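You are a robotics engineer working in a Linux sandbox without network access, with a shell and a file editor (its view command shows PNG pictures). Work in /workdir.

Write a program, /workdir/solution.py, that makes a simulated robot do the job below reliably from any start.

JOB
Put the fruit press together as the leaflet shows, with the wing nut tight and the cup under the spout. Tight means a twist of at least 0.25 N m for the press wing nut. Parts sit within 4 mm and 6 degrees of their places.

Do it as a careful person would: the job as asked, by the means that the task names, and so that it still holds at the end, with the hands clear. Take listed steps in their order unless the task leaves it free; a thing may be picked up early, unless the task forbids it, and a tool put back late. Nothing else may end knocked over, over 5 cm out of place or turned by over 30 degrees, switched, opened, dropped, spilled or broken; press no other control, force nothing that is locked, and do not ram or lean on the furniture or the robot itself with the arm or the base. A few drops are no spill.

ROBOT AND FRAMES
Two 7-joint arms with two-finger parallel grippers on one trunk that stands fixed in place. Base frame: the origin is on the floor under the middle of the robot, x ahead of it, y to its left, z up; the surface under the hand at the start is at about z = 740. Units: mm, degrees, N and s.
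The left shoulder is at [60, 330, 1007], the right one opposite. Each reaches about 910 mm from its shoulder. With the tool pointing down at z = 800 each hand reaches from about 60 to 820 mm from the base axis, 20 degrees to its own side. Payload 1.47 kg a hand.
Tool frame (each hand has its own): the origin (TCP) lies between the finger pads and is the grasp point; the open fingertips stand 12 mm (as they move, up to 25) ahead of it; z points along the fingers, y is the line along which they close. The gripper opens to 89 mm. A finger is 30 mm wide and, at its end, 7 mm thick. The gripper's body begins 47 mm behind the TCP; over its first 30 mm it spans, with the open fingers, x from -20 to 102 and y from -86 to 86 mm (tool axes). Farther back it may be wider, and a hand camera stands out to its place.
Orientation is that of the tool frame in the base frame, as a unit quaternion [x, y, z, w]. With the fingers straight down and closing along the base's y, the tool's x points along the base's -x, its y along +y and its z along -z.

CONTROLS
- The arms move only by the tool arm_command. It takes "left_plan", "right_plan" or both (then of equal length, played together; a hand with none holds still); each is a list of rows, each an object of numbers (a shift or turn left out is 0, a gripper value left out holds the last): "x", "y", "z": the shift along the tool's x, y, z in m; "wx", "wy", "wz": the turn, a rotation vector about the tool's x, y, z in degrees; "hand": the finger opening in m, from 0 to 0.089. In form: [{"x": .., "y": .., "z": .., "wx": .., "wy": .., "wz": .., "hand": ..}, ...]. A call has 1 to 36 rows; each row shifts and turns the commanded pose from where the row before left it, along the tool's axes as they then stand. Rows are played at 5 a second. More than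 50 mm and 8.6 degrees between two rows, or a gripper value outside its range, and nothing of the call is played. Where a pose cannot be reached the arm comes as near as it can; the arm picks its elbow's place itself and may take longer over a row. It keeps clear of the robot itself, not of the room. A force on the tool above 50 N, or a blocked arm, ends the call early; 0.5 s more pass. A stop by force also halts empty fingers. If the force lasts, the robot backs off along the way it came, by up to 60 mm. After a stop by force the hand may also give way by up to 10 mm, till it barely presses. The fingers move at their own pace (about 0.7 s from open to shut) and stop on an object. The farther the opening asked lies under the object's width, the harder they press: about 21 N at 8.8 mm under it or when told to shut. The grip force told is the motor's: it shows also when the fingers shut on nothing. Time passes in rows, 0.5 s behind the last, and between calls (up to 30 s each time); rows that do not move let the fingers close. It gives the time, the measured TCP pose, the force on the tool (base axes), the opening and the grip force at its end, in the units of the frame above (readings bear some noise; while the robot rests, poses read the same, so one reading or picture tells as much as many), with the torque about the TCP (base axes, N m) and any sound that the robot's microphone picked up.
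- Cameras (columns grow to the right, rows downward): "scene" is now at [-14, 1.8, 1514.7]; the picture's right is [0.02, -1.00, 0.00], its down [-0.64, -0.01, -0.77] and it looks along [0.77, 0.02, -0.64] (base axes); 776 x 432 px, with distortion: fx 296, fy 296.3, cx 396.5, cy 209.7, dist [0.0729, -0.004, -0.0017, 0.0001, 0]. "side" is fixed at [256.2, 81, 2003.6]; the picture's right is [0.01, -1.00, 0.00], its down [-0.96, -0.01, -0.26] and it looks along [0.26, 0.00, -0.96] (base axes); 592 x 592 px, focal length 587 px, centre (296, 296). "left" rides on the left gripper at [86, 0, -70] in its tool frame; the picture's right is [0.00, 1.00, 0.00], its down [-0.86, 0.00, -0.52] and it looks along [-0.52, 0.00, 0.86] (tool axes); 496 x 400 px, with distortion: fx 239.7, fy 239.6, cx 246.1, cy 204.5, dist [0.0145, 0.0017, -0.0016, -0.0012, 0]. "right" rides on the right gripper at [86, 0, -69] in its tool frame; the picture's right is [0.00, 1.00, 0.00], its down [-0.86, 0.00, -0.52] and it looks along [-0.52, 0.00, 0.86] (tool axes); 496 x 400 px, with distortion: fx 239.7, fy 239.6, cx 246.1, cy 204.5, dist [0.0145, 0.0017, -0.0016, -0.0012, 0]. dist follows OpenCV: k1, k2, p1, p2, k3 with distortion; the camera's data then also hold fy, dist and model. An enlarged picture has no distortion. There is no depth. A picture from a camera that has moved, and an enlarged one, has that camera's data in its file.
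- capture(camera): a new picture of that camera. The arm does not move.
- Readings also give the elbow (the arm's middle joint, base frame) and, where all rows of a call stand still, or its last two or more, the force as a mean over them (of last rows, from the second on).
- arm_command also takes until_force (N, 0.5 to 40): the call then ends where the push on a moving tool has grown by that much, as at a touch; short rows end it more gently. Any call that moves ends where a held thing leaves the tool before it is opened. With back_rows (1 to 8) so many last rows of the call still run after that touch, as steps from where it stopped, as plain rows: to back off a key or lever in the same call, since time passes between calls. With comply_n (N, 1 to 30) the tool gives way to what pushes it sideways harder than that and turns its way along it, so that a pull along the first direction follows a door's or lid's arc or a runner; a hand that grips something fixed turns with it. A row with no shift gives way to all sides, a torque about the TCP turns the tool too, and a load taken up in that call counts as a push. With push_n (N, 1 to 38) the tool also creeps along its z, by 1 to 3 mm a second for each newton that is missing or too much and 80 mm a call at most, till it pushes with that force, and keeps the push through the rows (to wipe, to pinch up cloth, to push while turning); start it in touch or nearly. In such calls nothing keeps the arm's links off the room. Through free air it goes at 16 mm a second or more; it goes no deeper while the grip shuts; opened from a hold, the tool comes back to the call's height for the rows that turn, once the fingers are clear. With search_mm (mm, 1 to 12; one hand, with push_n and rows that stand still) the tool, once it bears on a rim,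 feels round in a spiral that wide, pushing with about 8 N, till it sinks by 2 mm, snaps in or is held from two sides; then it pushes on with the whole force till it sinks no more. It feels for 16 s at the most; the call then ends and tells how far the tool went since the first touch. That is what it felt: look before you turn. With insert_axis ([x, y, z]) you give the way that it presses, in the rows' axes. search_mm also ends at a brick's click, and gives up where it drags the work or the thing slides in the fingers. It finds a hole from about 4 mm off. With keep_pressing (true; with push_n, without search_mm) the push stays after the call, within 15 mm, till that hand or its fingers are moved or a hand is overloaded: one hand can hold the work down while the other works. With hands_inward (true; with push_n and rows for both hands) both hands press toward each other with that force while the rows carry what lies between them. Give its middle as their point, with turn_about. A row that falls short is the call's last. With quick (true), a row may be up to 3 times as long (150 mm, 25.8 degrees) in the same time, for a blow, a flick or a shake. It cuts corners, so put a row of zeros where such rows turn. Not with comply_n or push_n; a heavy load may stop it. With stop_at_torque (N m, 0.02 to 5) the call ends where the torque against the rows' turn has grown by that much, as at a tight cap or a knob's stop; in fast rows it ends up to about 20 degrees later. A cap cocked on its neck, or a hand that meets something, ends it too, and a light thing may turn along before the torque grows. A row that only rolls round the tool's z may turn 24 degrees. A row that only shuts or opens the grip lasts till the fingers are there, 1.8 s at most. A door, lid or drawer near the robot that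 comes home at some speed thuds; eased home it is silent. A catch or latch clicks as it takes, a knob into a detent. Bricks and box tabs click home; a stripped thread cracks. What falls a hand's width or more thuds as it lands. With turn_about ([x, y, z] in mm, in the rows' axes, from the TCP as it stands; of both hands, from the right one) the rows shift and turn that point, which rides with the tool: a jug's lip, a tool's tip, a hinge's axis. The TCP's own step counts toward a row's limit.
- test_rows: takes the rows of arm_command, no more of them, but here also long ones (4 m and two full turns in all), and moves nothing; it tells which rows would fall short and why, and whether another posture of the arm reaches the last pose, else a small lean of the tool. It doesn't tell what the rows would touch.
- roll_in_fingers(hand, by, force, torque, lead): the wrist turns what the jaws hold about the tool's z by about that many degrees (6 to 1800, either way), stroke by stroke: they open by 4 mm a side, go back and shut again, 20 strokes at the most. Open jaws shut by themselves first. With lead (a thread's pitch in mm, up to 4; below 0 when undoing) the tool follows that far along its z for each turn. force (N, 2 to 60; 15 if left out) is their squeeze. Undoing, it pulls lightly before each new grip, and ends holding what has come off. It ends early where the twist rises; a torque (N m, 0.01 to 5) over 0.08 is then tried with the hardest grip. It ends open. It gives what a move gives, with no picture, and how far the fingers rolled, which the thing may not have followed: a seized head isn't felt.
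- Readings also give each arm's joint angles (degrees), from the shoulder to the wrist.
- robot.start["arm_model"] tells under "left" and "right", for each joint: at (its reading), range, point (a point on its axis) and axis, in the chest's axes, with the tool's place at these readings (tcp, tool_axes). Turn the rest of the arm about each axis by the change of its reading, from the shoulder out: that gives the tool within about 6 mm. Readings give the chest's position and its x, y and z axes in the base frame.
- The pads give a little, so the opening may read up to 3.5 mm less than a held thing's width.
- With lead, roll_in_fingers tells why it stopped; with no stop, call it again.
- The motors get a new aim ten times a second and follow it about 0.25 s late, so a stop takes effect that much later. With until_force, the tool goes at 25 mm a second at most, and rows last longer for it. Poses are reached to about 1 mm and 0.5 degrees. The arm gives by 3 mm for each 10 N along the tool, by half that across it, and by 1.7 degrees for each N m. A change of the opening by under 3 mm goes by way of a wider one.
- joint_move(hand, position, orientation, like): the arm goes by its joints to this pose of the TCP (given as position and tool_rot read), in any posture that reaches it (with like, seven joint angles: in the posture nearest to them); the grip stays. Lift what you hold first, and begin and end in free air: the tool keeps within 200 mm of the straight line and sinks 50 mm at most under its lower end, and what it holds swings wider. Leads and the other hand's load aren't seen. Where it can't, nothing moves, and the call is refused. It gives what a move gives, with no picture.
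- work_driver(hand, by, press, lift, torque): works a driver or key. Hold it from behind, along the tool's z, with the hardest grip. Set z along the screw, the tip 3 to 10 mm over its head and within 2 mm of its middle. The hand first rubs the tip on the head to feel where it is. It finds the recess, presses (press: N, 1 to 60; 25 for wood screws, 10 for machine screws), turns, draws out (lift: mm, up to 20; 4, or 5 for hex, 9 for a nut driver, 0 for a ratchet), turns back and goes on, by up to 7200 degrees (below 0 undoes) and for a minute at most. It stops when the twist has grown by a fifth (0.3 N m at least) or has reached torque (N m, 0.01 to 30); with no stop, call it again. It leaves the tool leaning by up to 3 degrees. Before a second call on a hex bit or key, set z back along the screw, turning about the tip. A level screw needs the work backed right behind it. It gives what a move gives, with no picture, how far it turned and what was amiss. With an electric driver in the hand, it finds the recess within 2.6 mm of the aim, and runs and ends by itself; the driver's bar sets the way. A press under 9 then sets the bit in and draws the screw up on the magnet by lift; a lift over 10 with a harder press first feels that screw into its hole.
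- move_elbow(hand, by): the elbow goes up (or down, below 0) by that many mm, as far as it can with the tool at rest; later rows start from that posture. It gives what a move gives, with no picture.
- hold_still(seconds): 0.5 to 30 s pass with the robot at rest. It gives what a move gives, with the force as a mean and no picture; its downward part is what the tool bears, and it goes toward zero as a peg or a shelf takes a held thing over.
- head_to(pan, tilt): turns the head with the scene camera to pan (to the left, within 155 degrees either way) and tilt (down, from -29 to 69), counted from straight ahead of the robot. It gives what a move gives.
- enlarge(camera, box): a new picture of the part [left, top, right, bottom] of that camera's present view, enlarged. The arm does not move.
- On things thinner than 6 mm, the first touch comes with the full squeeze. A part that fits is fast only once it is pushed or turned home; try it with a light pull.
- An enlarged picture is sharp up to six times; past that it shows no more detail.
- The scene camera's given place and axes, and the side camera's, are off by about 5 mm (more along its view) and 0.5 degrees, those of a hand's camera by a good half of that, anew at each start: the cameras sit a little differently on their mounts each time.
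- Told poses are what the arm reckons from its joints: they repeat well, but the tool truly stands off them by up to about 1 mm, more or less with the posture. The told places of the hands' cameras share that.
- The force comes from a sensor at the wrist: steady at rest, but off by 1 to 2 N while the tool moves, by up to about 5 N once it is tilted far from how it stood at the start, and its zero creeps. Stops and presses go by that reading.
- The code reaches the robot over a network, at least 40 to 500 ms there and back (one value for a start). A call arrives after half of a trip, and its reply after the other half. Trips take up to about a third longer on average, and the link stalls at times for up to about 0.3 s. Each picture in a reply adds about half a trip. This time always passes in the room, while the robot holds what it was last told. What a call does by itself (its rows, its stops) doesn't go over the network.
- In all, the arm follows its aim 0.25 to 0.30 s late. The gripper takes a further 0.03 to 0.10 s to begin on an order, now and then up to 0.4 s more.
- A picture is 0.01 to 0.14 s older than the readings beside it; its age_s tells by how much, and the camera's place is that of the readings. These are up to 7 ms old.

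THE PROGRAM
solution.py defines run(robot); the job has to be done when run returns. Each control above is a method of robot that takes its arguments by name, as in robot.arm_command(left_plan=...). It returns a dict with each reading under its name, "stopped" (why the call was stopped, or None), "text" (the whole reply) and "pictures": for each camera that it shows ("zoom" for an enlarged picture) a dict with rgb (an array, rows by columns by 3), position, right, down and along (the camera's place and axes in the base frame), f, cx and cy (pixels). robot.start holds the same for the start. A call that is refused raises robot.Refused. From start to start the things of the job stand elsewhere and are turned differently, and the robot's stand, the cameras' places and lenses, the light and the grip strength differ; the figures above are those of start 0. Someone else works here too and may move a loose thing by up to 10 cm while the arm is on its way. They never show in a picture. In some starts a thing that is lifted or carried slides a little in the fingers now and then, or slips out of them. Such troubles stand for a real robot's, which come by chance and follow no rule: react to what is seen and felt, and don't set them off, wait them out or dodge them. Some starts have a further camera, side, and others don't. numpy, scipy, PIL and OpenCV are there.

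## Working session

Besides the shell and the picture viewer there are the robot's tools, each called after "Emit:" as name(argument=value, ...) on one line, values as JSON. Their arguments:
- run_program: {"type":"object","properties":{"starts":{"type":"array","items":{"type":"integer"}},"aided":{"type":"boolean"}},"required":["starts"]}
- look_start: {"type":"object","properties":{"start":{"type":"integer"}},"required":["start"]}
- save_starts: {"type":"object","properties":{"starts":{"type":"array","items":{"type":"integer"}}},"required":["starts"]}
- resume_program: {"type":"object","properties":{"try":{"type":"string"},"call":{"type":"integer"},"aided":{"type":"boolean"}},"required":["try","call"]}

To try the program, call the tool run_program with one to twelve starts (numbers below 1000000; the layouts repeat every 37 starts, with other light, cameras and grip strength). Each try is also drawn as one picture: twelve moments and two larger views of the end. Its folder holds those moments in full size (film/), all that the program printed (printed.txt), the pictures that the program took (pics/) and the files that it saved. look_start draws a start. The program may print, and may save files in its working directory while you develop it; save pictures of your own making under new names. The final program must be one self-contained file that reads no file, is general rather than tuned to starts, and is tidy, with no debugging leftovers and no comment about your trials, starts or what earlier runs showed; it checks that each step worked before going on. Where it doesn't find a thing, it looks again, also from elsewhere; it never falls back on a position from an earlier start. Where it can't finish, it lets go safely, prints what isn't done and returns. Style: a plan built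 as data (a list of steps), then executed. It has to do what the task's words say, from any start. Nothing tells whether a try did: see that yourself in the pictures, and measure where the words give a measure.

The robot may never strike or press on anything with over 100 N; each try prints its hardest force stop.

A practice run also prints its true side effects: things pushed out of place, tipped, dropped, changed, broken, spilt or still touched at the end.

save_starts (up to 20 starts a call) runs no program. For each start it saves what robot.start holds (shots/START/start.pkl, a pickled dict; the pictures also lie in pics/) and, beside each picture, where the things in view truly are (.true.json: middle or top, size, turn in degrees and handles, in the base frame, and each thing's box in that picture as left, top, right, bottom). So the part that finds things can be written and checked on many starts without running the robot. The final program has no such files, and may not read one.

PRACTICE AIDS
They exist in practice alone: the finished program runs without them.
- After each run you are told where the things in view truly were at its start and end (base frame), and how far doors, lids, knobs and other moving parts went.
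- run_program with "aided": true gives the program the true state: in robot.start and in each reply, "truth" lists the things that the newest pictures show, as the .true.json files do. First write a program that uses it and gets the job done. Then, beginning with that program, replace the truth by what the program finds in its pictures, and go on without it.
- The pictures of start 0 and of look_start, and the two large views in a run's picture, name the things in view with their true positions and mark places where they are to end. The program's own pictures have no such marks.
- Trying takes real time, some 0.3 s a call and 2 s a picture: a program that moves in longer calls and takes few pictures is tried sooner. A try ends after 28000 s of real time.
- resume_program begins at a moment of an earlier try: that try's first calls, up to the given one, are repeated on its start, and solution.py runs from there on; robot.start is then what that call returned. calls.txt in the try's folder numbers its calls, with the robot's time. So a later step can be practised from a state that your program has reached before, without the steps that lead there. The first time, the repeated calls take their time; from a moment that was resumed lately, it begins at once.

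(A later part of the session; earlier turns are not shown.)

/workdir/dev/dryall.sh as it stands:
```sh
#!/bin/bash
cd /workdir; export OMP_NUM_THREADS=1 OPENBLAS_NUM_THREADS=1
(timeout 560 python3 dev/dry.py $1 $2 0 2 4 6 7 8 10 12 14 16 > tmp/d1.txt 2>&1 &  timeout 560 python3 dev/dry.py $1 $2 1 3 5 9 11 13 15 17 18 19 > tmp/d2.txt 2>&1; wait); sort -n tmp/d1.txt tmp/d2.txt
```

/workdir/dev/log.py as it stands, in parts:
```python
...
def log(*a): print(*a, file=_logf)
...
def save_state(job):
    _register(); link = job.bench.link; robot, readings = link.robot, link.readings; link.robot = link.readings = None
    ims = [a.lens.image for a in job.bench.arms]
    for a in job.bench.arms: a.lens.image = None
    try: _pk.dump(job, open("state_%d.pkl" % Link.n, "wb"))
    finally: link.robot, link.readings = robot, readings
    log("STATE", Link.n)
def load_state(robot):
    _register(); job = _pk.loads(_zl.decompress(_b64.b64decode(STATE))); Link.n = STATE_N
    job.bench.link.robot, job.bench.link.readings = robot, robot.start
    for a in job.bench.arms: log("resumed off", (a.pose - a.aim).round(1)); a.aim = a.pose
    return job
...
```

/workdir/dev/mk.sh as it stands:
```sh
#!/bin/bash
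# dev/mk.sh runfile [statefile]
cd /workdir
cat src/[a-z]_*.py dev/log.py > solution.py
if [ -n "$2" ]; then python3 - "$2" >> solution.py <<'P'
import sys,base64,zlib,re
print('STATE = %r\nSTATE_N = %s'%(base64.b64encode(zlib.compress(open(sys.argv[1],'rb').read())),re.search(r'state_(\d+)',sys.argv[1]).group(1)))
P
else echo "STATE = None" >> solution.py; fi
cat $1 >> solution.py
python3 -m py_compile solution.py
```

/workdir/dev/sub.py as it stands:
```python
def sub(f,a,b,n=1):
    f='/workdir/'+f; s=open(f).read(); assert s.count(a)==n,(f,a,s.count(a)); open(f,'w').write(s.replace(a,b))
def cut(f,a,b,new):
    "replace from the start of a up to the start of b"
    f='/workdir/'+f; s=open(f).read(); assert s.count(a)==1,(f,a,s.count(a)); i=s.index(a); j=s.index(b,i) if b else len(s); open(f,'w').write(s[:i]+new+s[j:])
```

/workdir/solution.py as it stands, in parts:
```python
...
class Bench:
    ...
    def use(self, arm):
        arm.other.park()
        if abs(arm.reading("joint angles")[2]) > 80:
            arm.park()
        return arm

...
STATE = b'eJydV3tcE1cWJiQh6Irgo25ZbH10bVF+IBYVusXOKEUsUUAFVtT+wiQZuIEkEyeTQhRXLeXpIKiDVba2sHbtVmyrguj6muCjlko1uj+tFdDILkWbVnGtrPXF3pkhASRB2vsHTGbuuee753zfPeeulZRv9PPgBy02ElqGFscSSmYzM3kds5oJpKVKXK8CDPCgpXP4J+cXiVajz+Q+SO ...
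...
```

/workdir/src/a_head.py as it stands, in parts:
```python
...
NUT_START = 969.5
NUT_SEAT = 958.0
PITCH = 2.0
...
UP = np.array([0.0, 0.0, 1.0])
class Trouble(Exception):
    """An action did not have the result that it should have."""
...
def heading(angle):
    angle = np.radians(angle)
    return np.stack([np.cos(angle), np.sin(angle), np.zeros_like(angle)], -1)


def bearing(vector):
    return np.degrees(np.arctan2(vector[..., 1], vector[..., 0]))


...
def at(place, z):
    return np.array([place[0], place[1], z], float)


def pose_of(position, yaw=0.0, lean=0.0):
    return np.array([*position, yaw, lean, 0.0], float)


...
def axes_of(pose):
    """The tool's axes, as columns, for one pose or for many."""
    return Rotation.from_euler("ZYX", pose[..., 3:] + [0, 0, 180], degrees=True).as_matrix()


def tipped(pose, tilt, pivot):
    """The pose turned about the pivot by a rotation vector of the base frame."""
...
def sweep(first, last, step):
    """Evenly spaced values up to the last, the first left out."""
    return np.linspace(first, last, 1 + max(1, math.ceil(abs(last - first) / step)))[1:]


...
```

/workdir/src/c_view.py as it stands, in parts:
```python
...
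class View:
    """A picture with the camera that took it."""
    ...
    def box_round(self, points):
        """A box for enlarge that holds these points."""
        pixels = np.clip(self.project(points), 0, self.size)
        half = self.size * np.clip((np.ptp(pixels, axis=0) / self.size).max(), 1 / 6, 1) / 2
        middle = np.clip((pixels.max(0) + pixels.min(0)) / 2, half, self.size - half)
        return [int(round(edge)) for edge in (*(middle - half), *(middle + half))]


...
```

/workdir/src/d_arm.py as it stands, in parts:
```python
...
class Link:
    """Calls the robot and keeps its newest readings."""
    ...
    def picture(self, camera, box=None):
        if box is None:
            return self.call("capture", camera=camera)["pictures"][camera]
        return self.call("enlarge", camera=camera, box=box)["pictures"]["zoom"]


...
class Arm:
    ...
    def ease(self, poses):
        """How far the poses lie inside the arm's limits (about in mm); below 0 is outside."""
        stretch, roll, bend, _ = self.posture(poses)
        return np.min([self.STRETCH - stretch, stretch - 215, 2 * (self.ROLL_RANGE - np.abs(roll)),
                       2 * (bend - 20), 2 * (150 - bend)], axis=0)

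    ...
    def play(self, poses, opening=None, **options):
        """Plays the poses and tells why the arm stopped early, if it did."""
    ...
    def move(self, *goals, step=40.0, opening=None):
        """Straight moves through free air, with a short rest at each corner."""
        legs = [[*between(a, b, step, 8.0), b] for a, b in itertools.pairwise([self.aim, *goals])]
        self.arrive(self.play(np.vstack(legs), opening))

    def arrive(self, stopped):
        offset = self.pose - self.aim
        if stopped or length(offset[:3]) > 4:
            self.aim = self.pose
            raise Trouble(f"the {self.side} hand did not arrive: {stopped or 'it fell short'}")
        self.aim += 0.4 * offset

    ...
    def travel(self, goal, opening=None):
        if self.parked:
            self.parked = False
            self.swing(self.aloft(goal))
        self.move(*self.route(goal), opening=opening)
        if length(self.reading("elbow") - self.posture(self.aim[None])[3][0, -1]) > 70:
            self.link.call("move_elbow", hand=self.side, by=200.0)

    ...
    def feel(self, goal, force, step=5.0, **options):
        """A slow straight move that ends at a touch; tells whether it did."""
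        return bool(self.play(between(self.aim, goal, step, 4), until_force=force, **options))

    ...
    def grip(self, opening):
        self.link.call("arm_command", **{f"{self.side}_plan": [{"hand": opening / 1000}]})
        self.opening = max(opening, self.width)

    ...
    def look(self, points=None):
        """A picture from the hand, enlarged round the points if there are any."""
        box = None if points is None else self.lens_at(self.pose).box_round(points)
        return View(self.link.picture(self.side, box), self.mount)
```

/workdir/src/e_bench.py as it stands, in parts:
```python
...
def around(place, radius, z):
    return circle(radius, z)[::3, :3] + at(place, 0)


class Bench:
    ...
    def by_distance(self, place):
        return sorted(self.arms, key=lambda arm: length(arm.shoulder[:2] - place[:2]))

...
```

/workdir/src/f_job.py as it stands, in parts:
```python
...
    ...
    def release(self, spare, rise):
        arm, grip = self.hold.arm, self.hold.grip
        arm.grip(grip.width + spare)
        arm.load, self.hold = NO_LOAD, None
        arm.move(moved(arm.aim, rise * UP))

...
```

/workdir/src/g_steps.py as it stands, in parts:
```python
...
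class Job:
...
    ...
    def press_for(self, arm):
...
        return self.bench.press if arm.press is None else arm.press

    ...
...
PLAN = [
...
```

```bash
        """Measures a part from close by, and follows it if it has been moved."""
        shape = SHAPES[part.kind]
        others = [other.placing for other in self.parts if other is not part]
        for turn in (0, 0, 90):
            top = part.placing[2] + shape.height
            points = around(part.placing, shape.radius + 18, top - 5)
            self.use(arm).travel(arm.vantage(points, top + 60 + shape.radius, yaw + turn))
            view = arm.look(points)
            for guess in spot([view], shape, part.placing, 16, part.placing[2]):
                placing, share, _ = fit([view], shape.outline, guess, (3, 3, 0, 6 * (part.kind == "nut"), 0, 0))
                if share > 0.4:
                    return self.put(part, placing)
            for guess in spot([arm.look()], shape, part.placing, 130):
                if all(length(guess[:2] - other[:2]) > 35 for other in others):
                    self.put(part, guess)
                    break
        raise Trouble(f"the {part.kind} is not where it was")

    @staticmethod
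    def still_there(arm, part):
        placing, share, _ = fit([arm.look()], SHAPES[part.kind].outline, part.placing, (2, 2, 0, 0, 0, 0), (3, 1.5))
        return share > 0.3 and length(placing - part.placing) < 3

    @staticmethod
    def measure_slat(arm, placing):
        """The placing of the upright slat that is expected under the hand; None if there is none."""
        view = arm.look(np.vstack([around(placing, 28, placing[2] + z) for z in (55, 115)]))
        placing, share, _ = fit([view], slat_outline, placing, (2, 2, 0, 2, 0.5, 1), (5, 2.5, 1))
        return placing if share > 0.4 else None
E
cat > src/f_job.py <<'E'


# ---------------------------------------------------------------------------- handling

NO_TILT = (0.0, 0.0, 0.0)


@dataclass
class Grip:
    """A hold on a part. The offset leads from the part's foot to the TCP: along the tool's
    heading, across it and up. The fingertips' lowest corner stands `low` over the foot."""
    offset: np.ndarray
    lean: float
    width: float
    low: float

    def pose(self, foot, yaw, tilt=NO_TILT):
        along, across, up = self.offset
        position = foot[:3] + along * heading(yaw) + across * heading(yaw + 90) + up * UP
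        return tipped(pose_of(position, yaw, self.lean), tilt, foot[:3])


# For each part: the width where it is gripped, the fingertips' height, the grip's places across.
HOLDS = {"plate": (50, 17, [0]), "spacer": (52, 4, [0]), "washer": (45, 2.5, [0]), "nut": (32.6, 3, [0]),
         "hoop": (27, 1.5, [70, -70]), "cup": (54, 27, [0]), "slat": (10, 99, [0])}
LEANS = (0, -12, -25, -38, 20, 32, 40)


def grips_for(kind):
    width, low, sides = HOLDS[kind]
    tip, grips = fingertip(width), []
    for lean, across in itertools.product(LEANS, sides):
        cos, sin, _ = heading(lean)
        along = tip * sin - np.clip(0.6 * lean, -12, 12) * cos
        if kind == "slat":
            spread = 16 * abs(sin) / cos - min(32 * cos, 16 * cos / max(abs(sin), 0.01))
            along = tip * sin - np.sign(lean) * (16 * cos + spread / 2)
        grips.append(Grip(np.array([along, across, low + tip * cos + 16 * abs(sin)]), lean, width, low))
    return grips


@dataclass
class Target:
    """Where a part's foot is to go, through which shifts it gets there, with which yaws of the
    tool, what the hand may come near, how the part is tilted, and how far it is turned there."""
    foot: np.ndarray
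    shifts: list
    yaws: Sequence = range(0, 360, 10)
    ignore: tuple = ()
    tilt: Sequence = NO_TILT
    turn: float = 0.0

    def rate(self, arm, grip):
        """The merit and the yaw of the most comfortable way there; below 0 there is none."""
        stops = [(shift, 0.0) for shift in [0.0, *self.shifts]]
        stops += [(0.0, share * self.turn) for share in (0.5, 1) if self.turn]
        yaws = arm.unwound([grip.pose(self.foot, yaw) for yaw in self.yaws])[:, 3]
        ways = np.array([[grip.pose(self.foot[:3] + shift, yaw + turn, self.tilt) for shift, turn in stops]
                         for yaw in yaws])
        merit = arm.merit(ways, min(grip.width + 26, 89), self.ignore)
        twist = np.abs(wrap(yaws + self.turn / 2 - bearing(self.foot[:3] - arm.shoulder)))
        best = np.argmax(np.where(merit > 0, merit + 10 - twist / 18, merit))
        return merit[best], yaws[best]


def place_of(part):
    """A part's own place, as a target for the hand."""
    if part.kind == "slat":
        return Target(part.placing, [26 * UP], part.placing[3] + np.array([0, 180]), (part, "spindle", "basket"))
    yaws = part.placing[3] + np.array([0, 180]) if part.kind == "nut" else range(0, 360, 10)
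    return Target(part.placing, [45 * UP], yaws, (part,))


def extent(part):
    """Points on the outside of a part."""
    shape = SHAPES[part.kind]
    rims = [rectangle(*shape.half, z, corner=0, spacing=8) if any(shape.half) else circle(shape.radius, z)[::2]
            for z in np.linspace(0, shape.height, 2 + int(shape.height // 50))]
    return placed(np.vstack(rims), part.placing)[:, :3]


@dataclass
class Hold:
    arm: Arm
    part: Part
    grip: Grip
    worth: float = 0.0

    @property
    def kept(self):
        return -4.5 < self.arm.width - self.grip.width < 2.5


class Hands:
    """Takes parts up, carries them and sets them down."""

    def __init__(self, bench):
        self.bench = bench
        self.hold = None

    def holds(self, parts, target):
        """All holds that serve both the place of one of the parts and the target."""
        for arm, grip in itertools.product(self.bench.arms, grips_for(parts[0].kind)):
            there = target.rate(arm, grip)[0]
            for part in parts if there > 0 else ():
                merit = min(there, place_of(part).rate(arm, grip)[0])
                if merit > 0:
                    reach = length(part.placing[:2] - arm.shoulder[:2])
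                    yield Hold(arm, part, grip, merit - 0.7 * abs(grip.lean) - reach / 25 - 6 * arm.parked)

    def best_hold(self, parts, target):
        return max(self.holds(parts, target), key=lambda hold: hold.worth, default=None)

    def fetch(self, kind, target, stands=()):
        """Takes up a part in a hold that can bring it to the target.

        If there is no such hold, the part is first moved to a place from which there is one.
        """
        parts = self.bench.loose(kind)
        if not parts:
            raise Trouble(f"no {kind} is in sight")
        hold = self.best_hold(parts, target) or self.relay(parts, target, stands)
        self.take(hold)
        return hold.arm

    def stopovers(self, kind, near, stands=()):
        """Parts as they would stand at the places where one can be left, the nearest first."""
        if kind == "slat":
            empty = set(SLOTS) - {slat.slot for slat in self.bench.parts}
            groups = [[Part(kind, self.bench.in_rack(slot), slot) for slot in empty],
                      [Part(kind, placing) for placing in stands]]
        else:
            groups = [[Part(kind, placing) for placing in self.bench.free_places(SHAPES[kind])]]
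        return [part for group in groups for part in sorted(group, key=lambda p: length(p.placing[:2] - near[:2]))]

    def relay(self, parts, target, stands):
        kind = parts[0].kind
        for stopover in self.stopovers(kind, (parts[0].placing[:2] + target.foot[:2]) / 2 - (100, 0), stands)[:40]:
            first = self.best_hold(parts, place_of(stopover))
            second = first and self.best_hold([stopover], target)
            if second:
                self.take(first)
                self.set_down(stopover)
                return second
        raise Trouble(f"no hand can bring the {kind} to the press")

    def put_back(self):
        """Leaves the held part at a safe place near to where it came from."""
        hold = self.hold
        for stopover in self.stopovers(hold.part.kind, hold.part.placing):
            if place_of(stopover).rate(hold.arm, hold.grip)[0] > 0:
                return self.set_down(stopover)
        raise Trouble(f"there is no room to leave the {hold.part.kind}")

    def set_down(self, stopover):
        target = place_of(stopover)
        seat = self.bring(target)
        self.insert(seat, 3, 9)
        self.bench.put(stopover, np.r_[stopover.placing[:3], seat[3], 0, 0])
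        self.release(9 if stopover.kind == "slat" else 20, SHAPES[stopover.kind].height - self.hold.grip.low + 12)

    def take(self, hold):
        arm, part, grip = self.bench.use(hold.arm), hold.part, hold.grip
        opening = min(grip.width + 24, 89)
        if part.kind != "slat":
            self.bench.locate(arm, part, place_of(part).rate(arm, grip)[1])
        merit, yaw = place_of(part).rate(arm, grip)
        if merit <= 0:
            raise Trouble(f"the {part.kind} has moved out of the hand's reach")
        gate = moved(grip.pose(part.placing, yaw), (SHAPES[part.kind].height - grip.low + 9) * UP)
        arm.travel(gate, opening)
        if part.kind == "slat":
            yaw += self.sight_slat(arm, part)
        elif not self.bench.still_there(arm, part):
            raise Trouble(f"the {part.kind} has been moved")
        goal = grip.pose(part.placing, yaw)
        if arm.feel(goal, 4):
            arm.move(gate)
            raise Trouble(f"the fingers met something on their way to the {part.kind}")
        arm.grip(0)
        if not hold.kept:
            arm.grip(opening)
            arm.move(gate)
            raise Trouble(f"the fingers missed the {part.kind}")
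        pose = arm.pose
        offset = pose[:3] - part.placing[:3]
        hold.grip = Grip(np.array([offset @ heading(pose[3]), grip.offset[1], offset[2]]), pose[4],
                         grip.width, grip.low)
        arm.load = (extent(part) - pose[:3]) @ axes_of(pose)
        self.hold = hold
        self.bench.forget(part)
        arm.move(moved(goal, place_of(part).shifts[-1]))
        self.check_hold()

    def sight_slat(self, arm, slat):
        """Corrects a slat's placing by a look from just above; gives the change of its yaw."""
        placing = self.bench.measure_slat(arm, slat.placing)
        if placing is None:
            self.bench.locate_rack(arm)
            raise Trouble("the slat is not where it was")
        change = placing[3] - slat.placing[3]
        slat.placing = np.r_[placing[:3] + turn_of(placing) @ (105 * UP) - 105 * UP, placing[3], 0, 0]
        return change

    def check_hold(self):
        if not self.hold.kept:
            raise Trouble(f"the {self.hold.part.kind} slipped out of the fingers")

    def bring(self, target):
        """Carries the held part to the target's last shift; gives the pose at the target."""
        arm, grip = self.hold.arm, self.hold.grip
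        seat = grip.pose(target.foot, target.rate(arm, grip)[1], target.tilt)
        arm.travel(moved(seat, target.shifts[-1]))
        self.check_hold()
        return seat

    def insert(self, seat, force, slack):
        """Lowers the held part to its seat, and feels round for the way in if it lands on a rim."""
        arm, start = self.hold.arm, self.hold.arm.aim.copy()
        for searched in (False, True):
            arm.feel(np.r_[(arm.aim if searched else seat)[:2], seat[2] - 4, arm.aim[3:]], force)
            self.check_hold()
            if arm.pose[2] < seat[2] + slack:
                return
            if not searched:
                arm.search(force, 7)
        arm.move(np.r_[arm.aim[:2], start[2:]], step=10)
        raise Trouble(f"the {self.hold.part.kind} does not go home")

    def release(self, spare, rise):
        arm, grip = self.hold.arm, self.hold.grip
        arm.grip(grip.width + spare)
        arm.load, self.hold = NO_LOAD, None
        arm.move(moved(arm.aim, rise * UP))

    def empty(self):
        """Leaves the hands empty; tells whether a part has got lost."""
        if self.hold is None:
            return False
        if self.hold.kept:
            self.put_back()
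            return False
        self.release(25, 0)
        return True
E
cat > src/g_steps.py <<'E'


# ---------------------------------------------------------------------------- the steps

class Job:
    """The steps of the job. Each may be called again after trouble, and then does what is left."""
    FIRST_TURN = 130.0
    FORK_OPENING, FORK_HEIGHT, FORK_LIFT, FORK_PLAY = 46.0, 993.0, 42.0, 46.0
    TIGHT = 0.8

    def __init__(self, robot):
        self.bench = Bench(robot)
        self.room, self.hands = self.bench.room, Hands(self.bench)
        self.stack_top = TRAY_FLOOR
        self.empty_pockets = list(range(12))
        self.wings = None
        self.nut_turned = 0.0

    def press_for(self, arm):
        """The press as this arm has measured it."""
        return self.bench.press if arm.press is None else arm.press

    def recover(self, attempt):
        lost = self.hands.empty()
        if self.bench.rack is not None and (lost or attempt > 1):
            self.bench.survey()

    def look_around(self):
        if self.bench.press is None:
            self.bench.find_press()
        self.bench.measure_press()
        self.bench.survey()
        if self.bench.missing():
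            raise Trouble(f"not in sight: {', '.join(self.bench.missing())}")

    def thread(self, kind, left):
        """Puts a plate, spacer or washer over the spindle, so that so many of its kind are left."""
        def target(press):
            return Target(at(press, self.stack_top), [(SPINDLE_TOP + 14 - self.stack_top) * UP],
                          ignore=("tray", "stack"))

        if self.bench.wanted[kind] > left:
            arm = self.hands.fetch(kind, target(self.bench.press))
            self.hands.insert(self.hands.bring(target(self.press_for(arm))), 8, 7)
            self.stack_top += SHAPES[kind].height
            self.bench.wanted[kind] -= 1
            self.room.things["stack"] = [Prism(self.bench.press, self.stack_top, 26)]
            self.hands.release(20, SPINDLE_TOP + 30 - self.stack_top)

    # ---- the slats

    @staticmethod
    def pocket(press, index):
        """The placing of a slat in this pocket, counted anticlockwise from the spout."""
        out = press[3] + 30 * index
        return placing_of(press[:3] + POCKET_RADIUS * heading(out), TRAY_FLOOR, out + 90)

    def pocket_target(self, press, index, slant, gate=(0, 0, 0)):
        """The way into a pocket, from a gate: outward, along and up from just over its mouth."""
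        placing, above = self.pocket(press, index), (POCKET_TOP + 14 - TRAY_FLOOR) * UP
        along = heading(placing[3])
        shift = gate[0] * heading(placing[3] - 90) + gate[1] * along + gate[2] * UP
        return Target(placing[:3], [above, above + shift], placing[3] + np.array([0, 180]),
                      ("spindle", "stack", "basket"), -slant * along)

    def slant_for(self, index):
        """How far a slat has to lean inward for a hand to reach this pocket."""
        for slant in (0.0, 2.0, 4.0):
            target = self.pocket_target(self.bench.press, index, slant)
            holds = itertools.product(self.bench.arms, grips_for("slat"))
            if any(target.rate(arm, grip)[0] > 2 for arm, grip in holds):
                return slant
        return 6.0

    def next_pocket(self):
        """Of the present half of the ring, the first pocket that the fewest slats can reach."""
        def choice(index):
            target = self.pocket_target(self.bench.press, index, self.slant_for(index))
            return len({hold.part for hold in self.hands.holds(self.bench.loose("slat"), target)})

        return min((index for index in self.empty_pockets if index // 6 == self.empty_pockets[0] // 6), key=choice)

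    def stand_slat(self, left):
        """Stands a slat in a pocket, so that so many pockets are left empty."""
        if len(self.empty_pockets) == left:
            return
        if not self.bench.loose("slat"):
            raise Trouble("no slat is in sight")
        if len(self.empty_pockets) == 12:
            self.bench.locate_rack(self.bench.by_distance(self.bench.rack)[0])
        index = self.next_pocket()
        slant = self.slant_for(index)
        stands = [self.pocket(self.bench.press, other) for other in self.empty_pockets if other != index]
        arm = self.hands.fetch("slat", self.pocket_target(self.bench.press, index, slant), stands)
        press, grip = self.press_for(arm), self.hands.hold.grip
        for gate in ((0, 0, 100), (10, 34, 0), (10, -34, 0), (38, 0, 0), (0, 0, 0)):
            target = self.pocket_target(press, index, slant, gate)
            merit, yaw = target.rate(arm, grip)
            if merit > 0 and arm.clearance(grip.pose(target.foot + target.shifts[-1], yaw, target.tilt)[None])[0] > 9:
                break
        seat = self.hands.bring(target)
        arm.move(moved(seat, target.shifts[0]), step=20)
        self.hands.insert(seat, 6, 10)
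        self.hands.release(9, 28)
        placing = self.bench.measure_slat(arm, self.pocket(press, index))
        if placing is None or np.abs(placing[4:]).max() > 5:
            raise Trouble("the slat does not stand in its pocket")
        self.empty_pockets.remove(index)
        self.room.things["basket"].append(SHAPES["slat"].solid(self.pocket(self.bench.press, index)))

    def fit_hoop(self):
        def target(press):
            return Target(at(press, HOOP_FOOT), [(SPINDLE_TOP + 16 - HOOP_FOOT) * UP],
                          ignore=("spindle", "stack", "basket"))

        if self.bench.wanted["hoop"]:
            arm = self.hands.fetch("hoop", target(self.bench.press))
            self.hands.insert(self.hands.bring(target(self.press_for(arm))), 10, 4)
            self.bench.wanted["hoop"] = 0
            self.room.things["basket"] = [SHAPES["hoop"].solid(placing_of(self.bench.press, HOOP_FOOT))]
            self.hands.release(9, 60)

    # ---- the wing nut

    def start_nut(self):
        """Sets the nut on the spindle and turns it till it holds against a pull."""
        def target(press):
            return Target(at(press, NUT_START), [18 * UP], ignore=("spindle", "stack"), turn=-self.FIRST_TURN)

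        if not self.bench.wanted["nut"]:
            return
        arm = self.hands.fetch("nut", target(self.bench.press))
        press, grip = self.press_for(arm), self.hands.hold.grip
        seat = self.hands.bring(target(press))
        for searched in (False, True):
            arm.feel(moved(seat, -4 * UP), 4, step=2.5)
            if searched:
                arm.search(6, 6)
            self.hands.check_hold()
            foot = at(press[:2] + (arm.aim - seat)[:2], arm.pose[2] - grip.offset[2] - 1.5)
            poses = [grip.pose(foot - turn * PITCH / 360 * UP, seat[3] - turn)
                     for turn in np.linspace(0, self.FIRST_TURN, 18)]
            jammed = arm.play(poses, stop_at_torque=0.3)
            if not jammed and arm.feel(moved(arm.aim, 7 * UP), 5, step=2):
                self.wings, self.nut_turned = arm.aim[3], self.FIRST_TURN
                self.bench.wanted["nut"] = 0
                self.room.things["nut"] = [SHAPES["nut"].solid(placing_of(press, NUT_START))]
                return self.hands.release(14, self.FORK_LIFT)
            arm.play([moved(pose, 3 * UP) for pose in poses[::-1] if pose[3] >= arm.aim[3]] + [moved(seat, 8 * UP)])
        arm.move(moved(seat, 18 * UP))
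        raise Trouble("the nut does not take on the thread")

    def fork(self, arm, slant, yaw, lift=0.0):
        """The pose with the open fingers on both sides of the nut's hub, leaning toward the shoulder."""
        middle = at(self.press_for(arm), self.FORK_HEIGHT + lift)
        return tipped(pose_of(middle, yaw), slant * heading(bearing(middle - arm.shoulder) - 90), middle)

    def tighten_nut(self):
        """Drives the wings round with the open fingers, half a turn a stroke."""
        arm = self.bench.use(self.bench.by_distance(self.bench.press)[0])
        last = bearing(self.bench.press[:3] - arm.shoulder) - 90
        slant = next((s for s in (0, 3, 6, 9) if arm.ease(self.fork(arm, s, last, self.FORK_LIFT)[None])[0] > 6), 12)

        def roll(yaw, step, lift=0.0):
            return [self.fork(arm, slant, angle, lift) for angle in sweep(arm.aim[3], yaw, step)]

        for stroke in range(20):
            first = last + 60 + (self.wings - 22 - last - 60) % 180
            if stroke == 0:
                arm.travel(self.fork(arm, slant, first, self.FORK_LIFT), self.FORK_OPENING)
            else:
                arm.arrive(arm.play([*roll(arm.aim[3] + 8, 23), *roll(arm.aim[3] + 8, 23, self.FORK_LIFT),
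                                     *roll(first, 23, self.FORK_LIFT)[1:], self.fork(arm, slant, first, self.FORK_LIFT)]))
            if arm.feel(self.fork(arm, slant, first), 6, step=10):
                arm.move(self.fork(arm, slant, first, self.FORK_LIFT))
                self.wings += 90
                continue
            idle = arm.twist
            seated = arm.play(roll(last, 16), stop_at_torque=0.3)
            while seated and arm.twist - idle < self.TIGHT and arm.aim[3] > last - 55:
                arm.play([*roll(arm.aim[3] - 5, 2.5), self.fork(arm, slant, arm.aim[3] - 5)])
            self.nut_turned += max(0.0, first + 22 - self.FORK_PLAY - arm.aim[3])
            self.wings = arm.aim[3] + self.FORK_PLAY
            if arm.twist - idle >= self.TIGHT:
                arm.move(self.fork(arm, slant, arm.aim[3] + 40), self.fork(arm, slant, arm.aim[3] + 40, self.FORK_LIFT))
                if self.nut_turned < (NUT_START - NUT_SEAT - 3) / PITCH * 360:
                    raise Trouble("the nut jams before it is down")
                return
        arm.move(self.fork(arm, slant, arm.aim[3] + 8, self.FORK_LIFT))
        raise Trouble("the nut does not get tight")

    # ---- the cup

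    def set_cup(self):
        """Sets the cup on the board before the spout and slides it under."""
        def target(press):
            out = heading(press[3])
            return Target(at(press[:3] + CUP_DISTANCE * out, BOARD_TOP), [24 * out, 24 * out + 30 * UP],
                          ignore=("board",))

        if not self.bench.wanted["cup"]:
            return
        arm = self.hands.fetch("cup", target(self.bench.press))
        place = target(self.press_for(arm))
        seat = self.hands.bring(place)
        arm.feel(moved(seat, place.shifts[0] - 5 * UP), 2, step=2.5)
        seat[2] = arm.pose[2] + 1.2
        arm.move(moved(seat, place.shifts[0]))
        if arm.feel(seat, 4):
            arm.move(moved(seat, place.shifts[0]), moved(seat, place.shifts[1]))
            raise Trouble("the cup does not go under the spout")
        arm.feel(moved(seat, -4 * UP), 2, step=1.5)
        self.bench.wanted["cup"] = 0
        self.room.things["cup"] = [SHAPES["cup"].solid(placing_of(place.foot, BOARD_TOP))]
        self.hands.release(26, 40)

    def clear_hands(self):
        self.hands.empty()
        for arm in self.bench.arms:
            arm.park()


# ---------------------------------------------------------------------------- the plan

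@dataclass
class Step:
    name: str
    action: Callable
    arguments: tuple = ()


PLAN = [
    Step("find the press and its parts", Job.look_around),
    Step("put the pressing plate on the spindle", Job.thread, ("plate", 0)),
    *(Step(f"put spacer {number} on the spindle", Job.thread, ("spacer", 3 - number)) for number in (1, 2, 3)),
    *(Step(f"stand slat {number} in its pocket", Job.stand_slat, (12 - number,)) for number in range(1, 13)),
    Step("fit the hoop over the slats", Job.fit_hoop),
    Step("put the washer on the spindle", Job.thread, ("washer", 0)),
    Step("start the wing nut", Job.start_nut),
    Step("tighten the wing nut", Job.tighten_nut),
    Step("slide the cup under the spout", Job.set_cup),
]
LAST_STEP = Step("take the hands away", Job.clear_hands)
ATTEMPTS = 5


def carry_out(job, step):
    for attempt in range(ATTEMPTS):
        try:
            if attempt:
                job.recover(attempt)
            step.action(job, *step.arguments)
            return True
        except Trouble as trouble:
            print(f"{step.name}: {trouble}")
    return False


def run(robot):
    job = Job(robot)
    left = list(itertools.dropwhile(lambda step: carry_out(job, step), PLAN))
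    if not carry_out(job, LAST_STEP):
        left.append(LAST_STEP)
    print("Not done: " + "; ".join(step.name for step in left) if left else "The press is put together.")
E
python3 - <<'E'
exec(open('/workdir/dev/sub.py').read())
sub('src/f_job.py',"""        self.insert(seat, 3, 9)
        self.bench.put(stopover, np.r_[stopover.placing[:3], seat[3], 0, 0])
        self.release(9 if stopover.kind == "slat" else 20, SHAPES[stopover.kind].height - self.hold.grip.low + 12)""",
"""        self.insert(seat, 3, 9)
        self.bench.put(stopover, np.r_[stopover.placing[:3], seat[3], 0, 0])
        self.release(9 if stopover.kind == "slat" else 20, SHAPES[stopover.kind].height - self.hold.grip.low + 12)""")
cut('dev/dry.py','def stub(job','def layout','''def stub(job,robot,d):
    b=job.bench
    def find_press():
        job.clear_hands(); b.set_press(d['press'].copy())
    def survey():
        job.clear_hands(); b.room.things.pop('unseen',None)
        if b.rack is not None: return
        for p in d['leaflet']: b.room.things['leaflet']=[Leaflet(p,p[3])]
        b.put_rack(d['rack'].copy())
        for k in b.wanted:
            for p in d[k]: b.put(Part(k,p),p.copy())
    b.find_press=find_press; b.survey=survey
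    for a in b.arms:
        def look(points=None): robot.pics+=1
        a.look=look; a.search=lambda *x:None
    g=globals()
    def spot(views,shape,centre,half,z=TABLE): return [np.array(centre,float).copy()]
    g['spot']=spot; g['fit']=lambda views,outline,guess,freedom,spans=None,mount=None:(guess.copy(),1.0,mount)
    take=Hands.take
    def take2(hold,*a,**k):
        robot.w=hold.grip.width; job.note.append('%s%s%+d'%(hold.part.kind[:2],hold.arm.side[0].upper(),hold.grip.lean) if hold.part.kind!='slat' else '%s%s'%(hold.arm.side[0].upper(),hold.grip.lean or '')); return take(job.hands,hold,*a,**k)
    job.hands.take=take2; job.note=[]
    sd=Hands.set_down
    def sd2(s): job.note.append('>'); return sd(job.hands,s)
    job.hands.set_down=sd2
''')
sub('dev/dry.py',"""        return s.out()
    def joint_move""","""        if 'until_force' in k and k['until_force']==5: return s.out('pull')
        if k.get('stop_at_torque') and s.job.nut_turned>1950: s.seated=True; return s.out('torque')
        if getattr(s,'seated',0):
            for h in('left','right'): s.r[h+'_moment']=[0,0,1.0]
        return s.out()
    def joint_move""")
E
cat > dev/drysteps.py <<'E'
for step in PLAN+[LAST_STEP]:
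    try: step.action(job,*step.arguments)
    except Trouble as e: res='TROUBLE '+step.name+': '+str(e); break
E
dev/dryall.sh 0 0
```

```text
                         *roll(first, 23, self.FORK_LIFT)[1:], self.fork(arm, slant, first, self.FORK_LIFT)]))
                         *roll(first, 23, self.FORK_LIFT)[1:], self.fork(arm, slant, first, self.FORK_LIFT)]))
                         ^^^^^^^^^^^^^^^^^^^^^^^^^^^^^^^^^^^^^^^^^^^^^^^^^^^^^^^^^^^^^^^^^^^^^^^^^^^^^^^^^^^^
                         ^^^^^^^^^^^^^^^^^^^^^^^^^^^^^^^^^^^^^^^^^^^^^^^^^^^^^^^^^^^^^^^^^^^^^^^^^^^^^^^^^^^^
               ~~~~~~~~^^^^^^^^^^^^^^^^^^^^^^^^^^^^^^^^^^^^^^^^^^^^^^^^^^^^^^^^^^^^^^^^^^^^^^^
               ~~~~~~~~^^^^^^^^^^^^^^^^^^^^^^^^^^^^^^^^^^^^^^^^^^^^^^^^^^^^^^^^^^^^^^^^^^^^^^^
              ~~~~~~~~~~~~~~^^^^^^^^^^^^^^^^^^^^^^^^^^^^^^^^^^^^^^^^^^^^^^^^^^^^^^^^^
              ~~~~~~~~~~~~~~^^^^^^^^^^^^^^^^^^^^^^^^^^^^^^^^^^^^^^^^^^^^^^^^^^^^^^^^^
           ^^^^^^^^^^^^^^^^^^^^^^^^^^^^^^^^^^^^^^^^^^^^^^^^^^^^^^^^^^^^^^^^^^^^^^^^^^
           ^^^^^^^^^^^^^^^^^^^^^^^^^^^^^^^^^^^^^^^^^^^^^^^^^^^^^^^^^^^^^^^^^^^^^^^^^^
    arm.arrive(arm.play([*roll(arm.aim[3] + 8, 23), *roll(arm.aim[3] + 8, 23, self.FORK_LIFT),
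    arm.arrive(arm.play([*roll(arm.aim[3] + 8, 23), *roll(arm.aim[3] + 8, 23, self.FORK_LIFT),
    assert length(d)<=50 and (length(w)<=8.6 or length(w[:2])<1e-6 and abs(w[2])<=24),(d,w)
    assert length(d)<=50 and (length(w)<=8.6 or length(w[:2])<1e-6 and abs(w[2])<=24),(d,w)
    exec(open('/workdir/dev/drysteps.py').read())
    exec(open('/workdir/dev/drysteps.py').read())
    reply = getattr(self.robot, control)(**arguments)
    reply = getattr(self.robot, control)(**arguments)
    stopped = self.link.call("arm_command", **{f"{self.side}_plan": rows}, **options)["stopped"]
    stopped = self.link.call("arm_command", **{f"{self.side}_plan": rows}, **options)["stopped"]
    ~~~~^^^^^^^^^^^^^^^^^^^^^^^^^^^^^^^^^^^^^^^^^
    ~~~~^^^^^^^^^^^^^^^^^^^^^^^^^^^^^^^^^^^^^^^^^
  File "/workdir/dev/dry.py", line 18, in arm_command
  File "/workdir/dev/dry.py", line 18, in arm_command
  File "/workdir/dev/dry.py", line 65, in <module>
  File "/workdir/dev/dry.py", line 65, in <module>
  File "/workdir/src/d_arm.py", line 13, in call
  File "/workdir/src/d_arm.py", line 13, in call
  File "/workdir/src/d_arm.py", line 191, in play
  File "/workdir/src/d_arm.py", line 191, in play
  File "/workdir/src/g_steps.py", line 172, in tighten_nut
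  File "/workdir/src/g_steps.py", line 172, in tighten_nut
  File "<string>", line 2, in <module>
  File "<string>", line 2, in <module>
AssertionError: (array([0., 0., 0.]), array([  0.  ,   0.  , -37.33]))
AssertionError: (array([0., 0., 0.]), array([  0.  ,   0.  , -37.33]))
Traceback (most recent call last):
Traceback (most recent call last):
```

```bash
cd /workdir && python3 - <<'E'
exec(open('/workdir/dev/sub.py').read())
open('src/f_job.py','a').write('''

class Fork:
    """The open fingers on both sides of the nut's hub, where they can drive its wings round."""
    OPENING, HEIGHT, LIFT = 46.0, 993.0, 42.0
    PLAY = 46.0

    def __init__(self, arm, press):
        self.arm, self.middle = arm, at(press, self.HEIGHT)
        self.last = bearing(self.middle - arm.shoulder) - 90
        self.placed = False
        for slant in (0, 3, 6, 9, 12):
            self.tilt = slant * heading(self.last)
            if arm.ease(self.pose(self.last, self.LIFT)[None])[0] > 6:
                break

    def pose(self, yaw, lift=0.0):
        middle = self.middle + lift * UP
        return tipped(pose_of(middle, yaw), self.tilt, middle)

    def roll(self, start, end, step, lift=0.0):
        return [self.pose(yaw, lift) for yaw in (start, *sweep(start, end, step), end)]

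    def straddle(self, wings):
        """Comes down between the wings, as far back as the wrist allows; tells whether it got there."""
        arm, yaw = self.arm, self.arm.aim[3]
        first = self.last + 100 + (wings - self.PLAY / 2 - self.last - 100) % 180
        first -= 180 * (first > self.last + 245)
        if self.placed:
            arm.arrive(arm.play([self.pose(yaw + 8), *self.roll(yaw + 8, first, 23, self.LIFT)]))
        else:
            arm.travel(self.pose(first, self.LIFT), self.OPENING)
        self.placed = not arm.feel(self.pose(first), 6, step=10)
        if not self.placed:
            arm.move(self.pose(first, self.LIFT))
        return self.placed

    def drive(self, torque):
        """Makes one stroke; tells whether the nut has come to resist with this torque."""
        arm, idle = self.arm, self.arm.twist
        seated = arm.play(self.roll(arm.aim[3], self.last, 16), stop_at_torque=0.3)
        while seated and arm.twist - idle < torque and arm.aim[3] > self.last - 55:
            arm.play(self.roll(arm.aim[3], arm.aim[3] - 5, 2.5))
        return arm.twist - idle >= torque

    def leave(self):
        yaw = self.arm.aim[3] + 40
        self.arm.move(self.pose(yaw), self.pose(yaw, self.LIFT))
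''')
cut('src/g_steps.py','    def fork(self','    # ---- the cup','''    def tighten_nut(self):
        """Drives the nut down, half a turn a stroke, and turns it tight."""
        arm = self.bench.use(self.bench.by_distance(self.bench.press)[0])
        fork, tight = Fork(arm, self.press_for(arm)), False
        for _ in range(20):
            if not fork.straddle(self.wings):
                self.wings += 90
                continue
            wings = arm.aim[3] + fork.PLAY / 2
            tight = fork.drive(self.TIGHT)
            self.wings = arm.aim[3] + fork.PLAY
            self.nut_turned += wings - self.wings
            if tight:
                break
        fork.leave()
        if not tight:
            raise Trouble("the nut does not get tight")
        if self.nut_turned < (NUT_START - NUT_SEAT - 3) / PITCH * 360:
            raise Trouble("the nut jams before it is down")

''')
sub('src/g_steps.py',"    FORK_OPENING, FORK_HEIGHT, FORK_LIFT, FORK_PLAY = 46.0, 993.0, 42.0, 46.0\n","")
sub('src/g_steps.py',"self.hands.release(14, self.FORK_LIFT)","self.hands.release(14, Fork.LIFT)")
sub('src/f_job.py',"""        first = self.last + 100 + (wings - self.PLAY / 2 - self.last - 100) % 180
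        first -= 180 * (first > self.last + 245)
""","""        first = self.last + 60 + (wings - self.PLAY / 2 - self.last - 60) % 180
""")
E
dev/dryall.sh 0 0 2>&1 | cut -c1-250
```

```text
0 [618. 170.] ok sim675 calls299 pics47 cpu27 plR+40 spR+40 spL+40 spR-25 L L L L L L L L L L L L hoR+20 waL-12 nuL-12 cuL+20
1 [460. -90.] ok sim627 calls283 pics47 cpu36 plR+40 spR+40 spR+40 spL+0 L L L L L L L L L L L L hoR+0 waR+0 nuR+0 cuR+20
2 [399. 286.] ok sim667 calls285 pics47 cpu34 plR+40 spR+40 spR+40 spL+0 L L L L L L L L L L L L hoL+0 waR-12 nuL-12 cuL+20
3 [450. 115.] ok sim656 calls283 pics47 cpu36 plR+40 spR+40 spR+40 spL+0 L L L L L L L L L L L L hoR+0 waL-12 nuL+32 cuL+20
4 [ 393. -329.] ok sim641 calls291 pics47 cpu36 plR+40 spR+40 spR+40 spR-12 R R R R R R R R R R R R-12 hoR+0 waR+40 nuR+0 cuR+40
5 [504. 185.] ok sim674 calls292 pics47 cpu34 plR+40 spR+40 spR+40 spR-12 L L L L L L L L L L L L hoR+0 waL+20 nuL+20 cuR+20
6 [410. 260.] ok sim634 calls273 pics47 cpu35 plR+40 spR+40 spR+40 spL+0 L L L L L L L L L L L L hoL+0 waL+20 nuL+0 cuL+20
7 [ 666. -120.] ok sim709 calls316 pics49 cpu27 plR+40 spR+40 spR+40 spR-12 R-12 R-12 R R-12 R20 R-25 R40 L32 L-25 L20 L20 L hoR+0 waR-12 nuL+0 > nuR-12 cuR+0
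8 [407. 201.] ok sim646 calls282 pics47 cpu35 plR+40 spR+40 spR+40 spR+0 L L L L L L L L L L L L hoR+0 waL-12 nuL+32 cuL+20
9 [673.  -1.] ok sim741 calls324 pics48 cpu26 plR+40 spR+40 spR+40 spR+20 R32 L L L-12 L-25 L32 L > R-38 L-38 L-12 L L L-12 hoR+0 waL+20 nuL-25 cuR+20
10 [541. 210.] ok sim655 calls294 pics47 cpu27 plR+40 spR+40 spL+40 spL-25 L L L L L L L L L L L-12 L20 hoR-25 waL-12 nuL+20 cuL+20
11 [404. 162.] ok sim649 calls280 pics47 cpu37 plR+40 spR+40 spR+40 spL+0 L L L L L L L L L L L-12 L32 hoR+0 waR+0 nuL+20 cuL+20
12 [460. 310.] ok sim650 calls275 pics47 cpu35 plR+40 spR+40 spR+40 spL+0 L L L L L L L L L L L L hoL+0 waL+20 nuL+20 cuL+20
13 [442. 312.] ok sim624 calls288 pics47 cpu32 plR+40 spR+40 spL+40 spL+32 L L L L L L L L L L L L hoL+0 waL-12 nuL+20 cuL+20
14 [413.  74.] ok sim689 calls299 pics47 cpu34 plR+40 spR+40 spL+40 spR+0 L L L L L L L L L L L L hoR-12 waL+20 nuR+0 cuR+32
15 [498.  25.] ok sim674 calls287 pics47 cpu35 plR+40 spR+40 spR+40 spR+0 L L L L L L L L L L L L hoR+0 waR-12 nuR+0 cuR+20
16 [493. 207.] ok sim657 calls287 pics47 cpu33 plR+40 spR+40 spL+40 spL+0 L L L L L L L L L L L L hoR+0 waL+0 nuL+20 cuL+20
17 [516. 329.] ok sim623 calls270 pics47 cpu36 plL+40 spL+40 spL+40 spL+0 L L L L L L L L L L L L hoL+0 waL+0 nuL-12 cuL+20
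18 [672.  34.] ok sim704 calls305 pics47 cpu29 plR+40 spR+40 spR+40 spR+20 R-25 R40 L L-12 L-12 L-25 L32 L-12 L-12 L L L hoR-12 waR+20 nuL-12 cuR+0
19 [517. 183.] ok sim655 calls284 pics47 cpu32 plR+40 spR+40 spL+40 spL+0 L L L L L L L L L L L L hoR+0 waL+20 nuL+20 cuL+20
```

```bash
cd /workdir
cat > dev/e.py <<'E'
_bring = Hands.bring
def bring(self, target):
    seat = _bring(self, target); arm = self.hold.arm
    pts = arm.pose[:3] + np.vstack([arm.load, arm.load + [10, 10, 0], arm.load - [10, 10, 0]]) @ axes_of(arm.pose).T
    if INHAND:
        arm.look(pts); _pk.dump((arm.load, self.hold.grip.offset, self.hold.part.kind, arm.mount, arm.pose), open("h%03d.pkl" % Link.n, "wb"))
    return seat
Hands.bring = bring
INHAND = True
_print = print
def print(*a): _print(*a); log("PRINT", *a)
def run(robot):
    job = Job(robot) if STATE is None else load_state(robot)
    for k, step in enumerate(PLAN + [LAST_STEP]):
        if k < getattr(job, "done", 0): continue
        log("==", step.name); t = _tm.time()
        try: ok = carry_out(job, step)
        except Exception as e: print("CRASH", step.name, repr(e)); log(_tb.format_exc()); return
        if not ok: print("GAVE UP", step.name); return
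        job.done = k + 1; log("real %.0f" % (_tm.time() - t)); save_state(job)
    job.bench.link.picture("scene", View(job.bench.link.picture("scene"), job.bench.head_mount).box_round(np.vstack([around(job.bench.press, 180, z) for z in (740, 990)])))
E
dev/mk.sh dev/e.py
```

```text
(no output)
```

Emit:
run_program(starts=[0,9], aided=true)

```text
start 0: the program crashed; ended at 0 s after 0 calls; force stops 0; side effects: none; picture: runs/019_start0/film.png
truly, at the start (base frame, mm): fruit press base middle [618.0, 132.0, 857.0], turned -90.0 degrees; press slat middle [518.0, 534.0, 803.0], turned -89.0 degrees; press slat middle [520.0, 474.0, 803.0], turned -89.0 degrees; press slat middle [521.0, 414.0, 803.0], turned -89.0 degrees; press slat middle [522.0, 354.0, 803.0], turned -89.0 degrees; press slat middle [584.0, 535.0, 803.0], turned -89.0 degrees; press slat middle [585.0, 475.0, 803.0], turned -89.0 degrees; press slat middle [587.0, 415.0, 803.0], turned -89.0 degrees; press slat middle [588.0, 355.0, 803.0], turned -89.0 degrees; press slat middle [650.0, 537.0, 803.0], turned -89.0 degrees; press slat middle [651.0, 477.0, 803.0], turned -89.0 degrees; press slat middle [653.0, 417.0, 803.0], turned -89.0 degrees; press slat middle [654.0, 357.0, 803.0], turned -89.0 degrees; pressing plate middle [476.0, -228.0, 760.0], turned -169.0 degrees; spacer block middle [479.0, -104.0, 755.0], turned 136.0 degrees; spacer block middle [446.0, 150.0, 755.0], turned 164.0 degrees
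truly, at the end (base frame, mm): fruit press base middle [618.0, 132.0, 857.0], turned -90.0 degrees; press slat middle [518.0, 534.0, 803.0], turned -89.0 degrees; press slat middle [520.0, 474.0, 803.0], turned -89.0 degrees; press slat middle [521.0, 414.0, 803.0], turned -89.0 degrees; press slat middle [522.0, 354.0, 803.0], turned -89.0 degrees; press slat middle [584.0, 535.0, 803.0], turned -89.0 degrees; press slat middle [585.0, 475.0, 803.0], turned -89.0 degrees; press slat middle [587.0, 415.0, 803.0], turned -89.0 degrees; press slat middle [588.0, 355.0, 803.0], turned -89.0 degrees; press slat middle [650.0, 537.0, 803.0], turned -89.0 degrees; press slat middle [651.0, 477.0, 803.0], turned -89.0 degrees; press slat middle [653.0, 417.0, 803.0], turned -89.0 degrees; press slat middle [654.0, 357.0, 803.0], turned -89.0 degrees; pressing plate middle [476.0, -228.0, 760.0], turned -169.0 degrees; spacer block middle [479.0, -104.0, 755.0], turned 136.0 degrees; spacer block middle [446.0, 150.0, 755.0], turned 164.0 degrees
Traceback (most recent call last):
  File "solution.py", line 1704, in run
    log("==", step.name); t = _tm.time()
    ~~~^^^^^^^^^^^^^^^^^
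  File "solution.py", line 1645, in log
    def log(*a): print(*a, file=_logf)
                 ~~~~~^^^^^^^^^^^^^^^^
TypeError: print() got an unexpected keyword argument 'file'

start 9: the program crashed; ended at 0 s after 0 calls; force stops 0; side effects: none; picture: runs/019_start9/film.png
truly, at the start (base frame, mm): fruit press base middle [637.0, 9.0, 857.0], turned 165.0 degrees; press slat middle [642.0, 397.0, 803.0], turned -97.0 degrees; press slat middle [635.0, 338.0, 803.0], turned -97.0 degrees; press slat middle [628.0, 278.0, 803.0], turned -97.0 degrees; press slat middle [621.0, 218.0, 803.0], turned -97.0 degrees; press slat middle [707.0, 390.0, 803.0], turned -97.0 degrees; press slat middle [700.0, 330.0, 803.0], turned -97.0 degrees; press slat middle [694.0, 271.0, 803.0], turned -97.0 degrees; press slat middle [687.0, 211.0, 803.0], turned -97.0 degrees; press slat middle [773.0, 382.0, 803.0], turned -97.0 degrees; press slat middle [766.0, 323.0, 803.0], turned -97.0 degrees; press slat middle [759.0, 263.0, 803.0], turned -97.0 degrees; press slat middle [752.0, 203.0, 803.0], turned -97.0 degrees; pressing plate middle [555.0, -381.0, 760.0], turned -110.0 degrees; spacer block middle [418.0, -22.0, 755.0], turned 69.0 degrees; spacer block middle [576.0, -222.0, 755.0], turned -92.0 degrees
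truly, at the end (base frame, mm): fruit press base middle [637.0, 9.0, 857.0], turned 165.0 degrees; press slat middle [642.0, 397.0, 803.0], turned -97.0 degrees; press slat middle [635.0, 338.0, 803.0], turned -97.0 degrees; press slat middle [628.0, 278.0, 803.0], turned -97.0 degrees; press slat middle [621.0, 218.0, 803.0], turned -97.0 degrees; press slat middle [707.0, 390.0, 803.0], turned -97.0 degrees; press slat middle [700.0, 330.0, 803.0], turned -97.0 degrees; press slat middle [694.0, 271.0, 803.0], turned -97.0 degrees; press slat middle [687.0, 211.0, 803.0], turned -97.0 degrees; press slat middle [773.0, 382.0, 803.0], turned -97.0 degrees; press slat middle [766.0, 323.0, 803.0], turned -97.0 degrees; press slat middle [759.0, 263.0, 803.0], turned -97.0 degrees; press slat middle [752.0, 203.0, 803.0], turned -97.0 degrees; pressing plate middle [555.0, -381.0, 760.0], turned -110.0 degrees; spacer block middle [418.0, -22.0, 755.0], turned 69.0 degrees; spacer block middle [576.0, -222.0, 755.0], turned -92.0 degrees
Traceback (most recent call last):
  File "solution.py", line 1704, in run
    log("==", step.name); t = _tm.time()
    ~~~^^^^^^^^^^^^^^^^^
  File "solution.py", line 1645, in log
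    def log(*a): print(*a, file=_logf)
                 ~~~~~^^^^^^^^^^^^^^^^
TypeError: print() got an unexpected keyword argument 'file'
```

```bash
cd /workdir && sed -i 's/^def log(\*a): print(\*a, file=_logf)/def log(*a): _logf.write(" ".join(map(str, a)) + "\\n")/' dev/log.py && grep -n "^def log" dev/log.py && dev/mk.sh dev/e.py
```

```text
5:def log(*a): _logf.write(" ".join(map(str, a)) + "\n")
```

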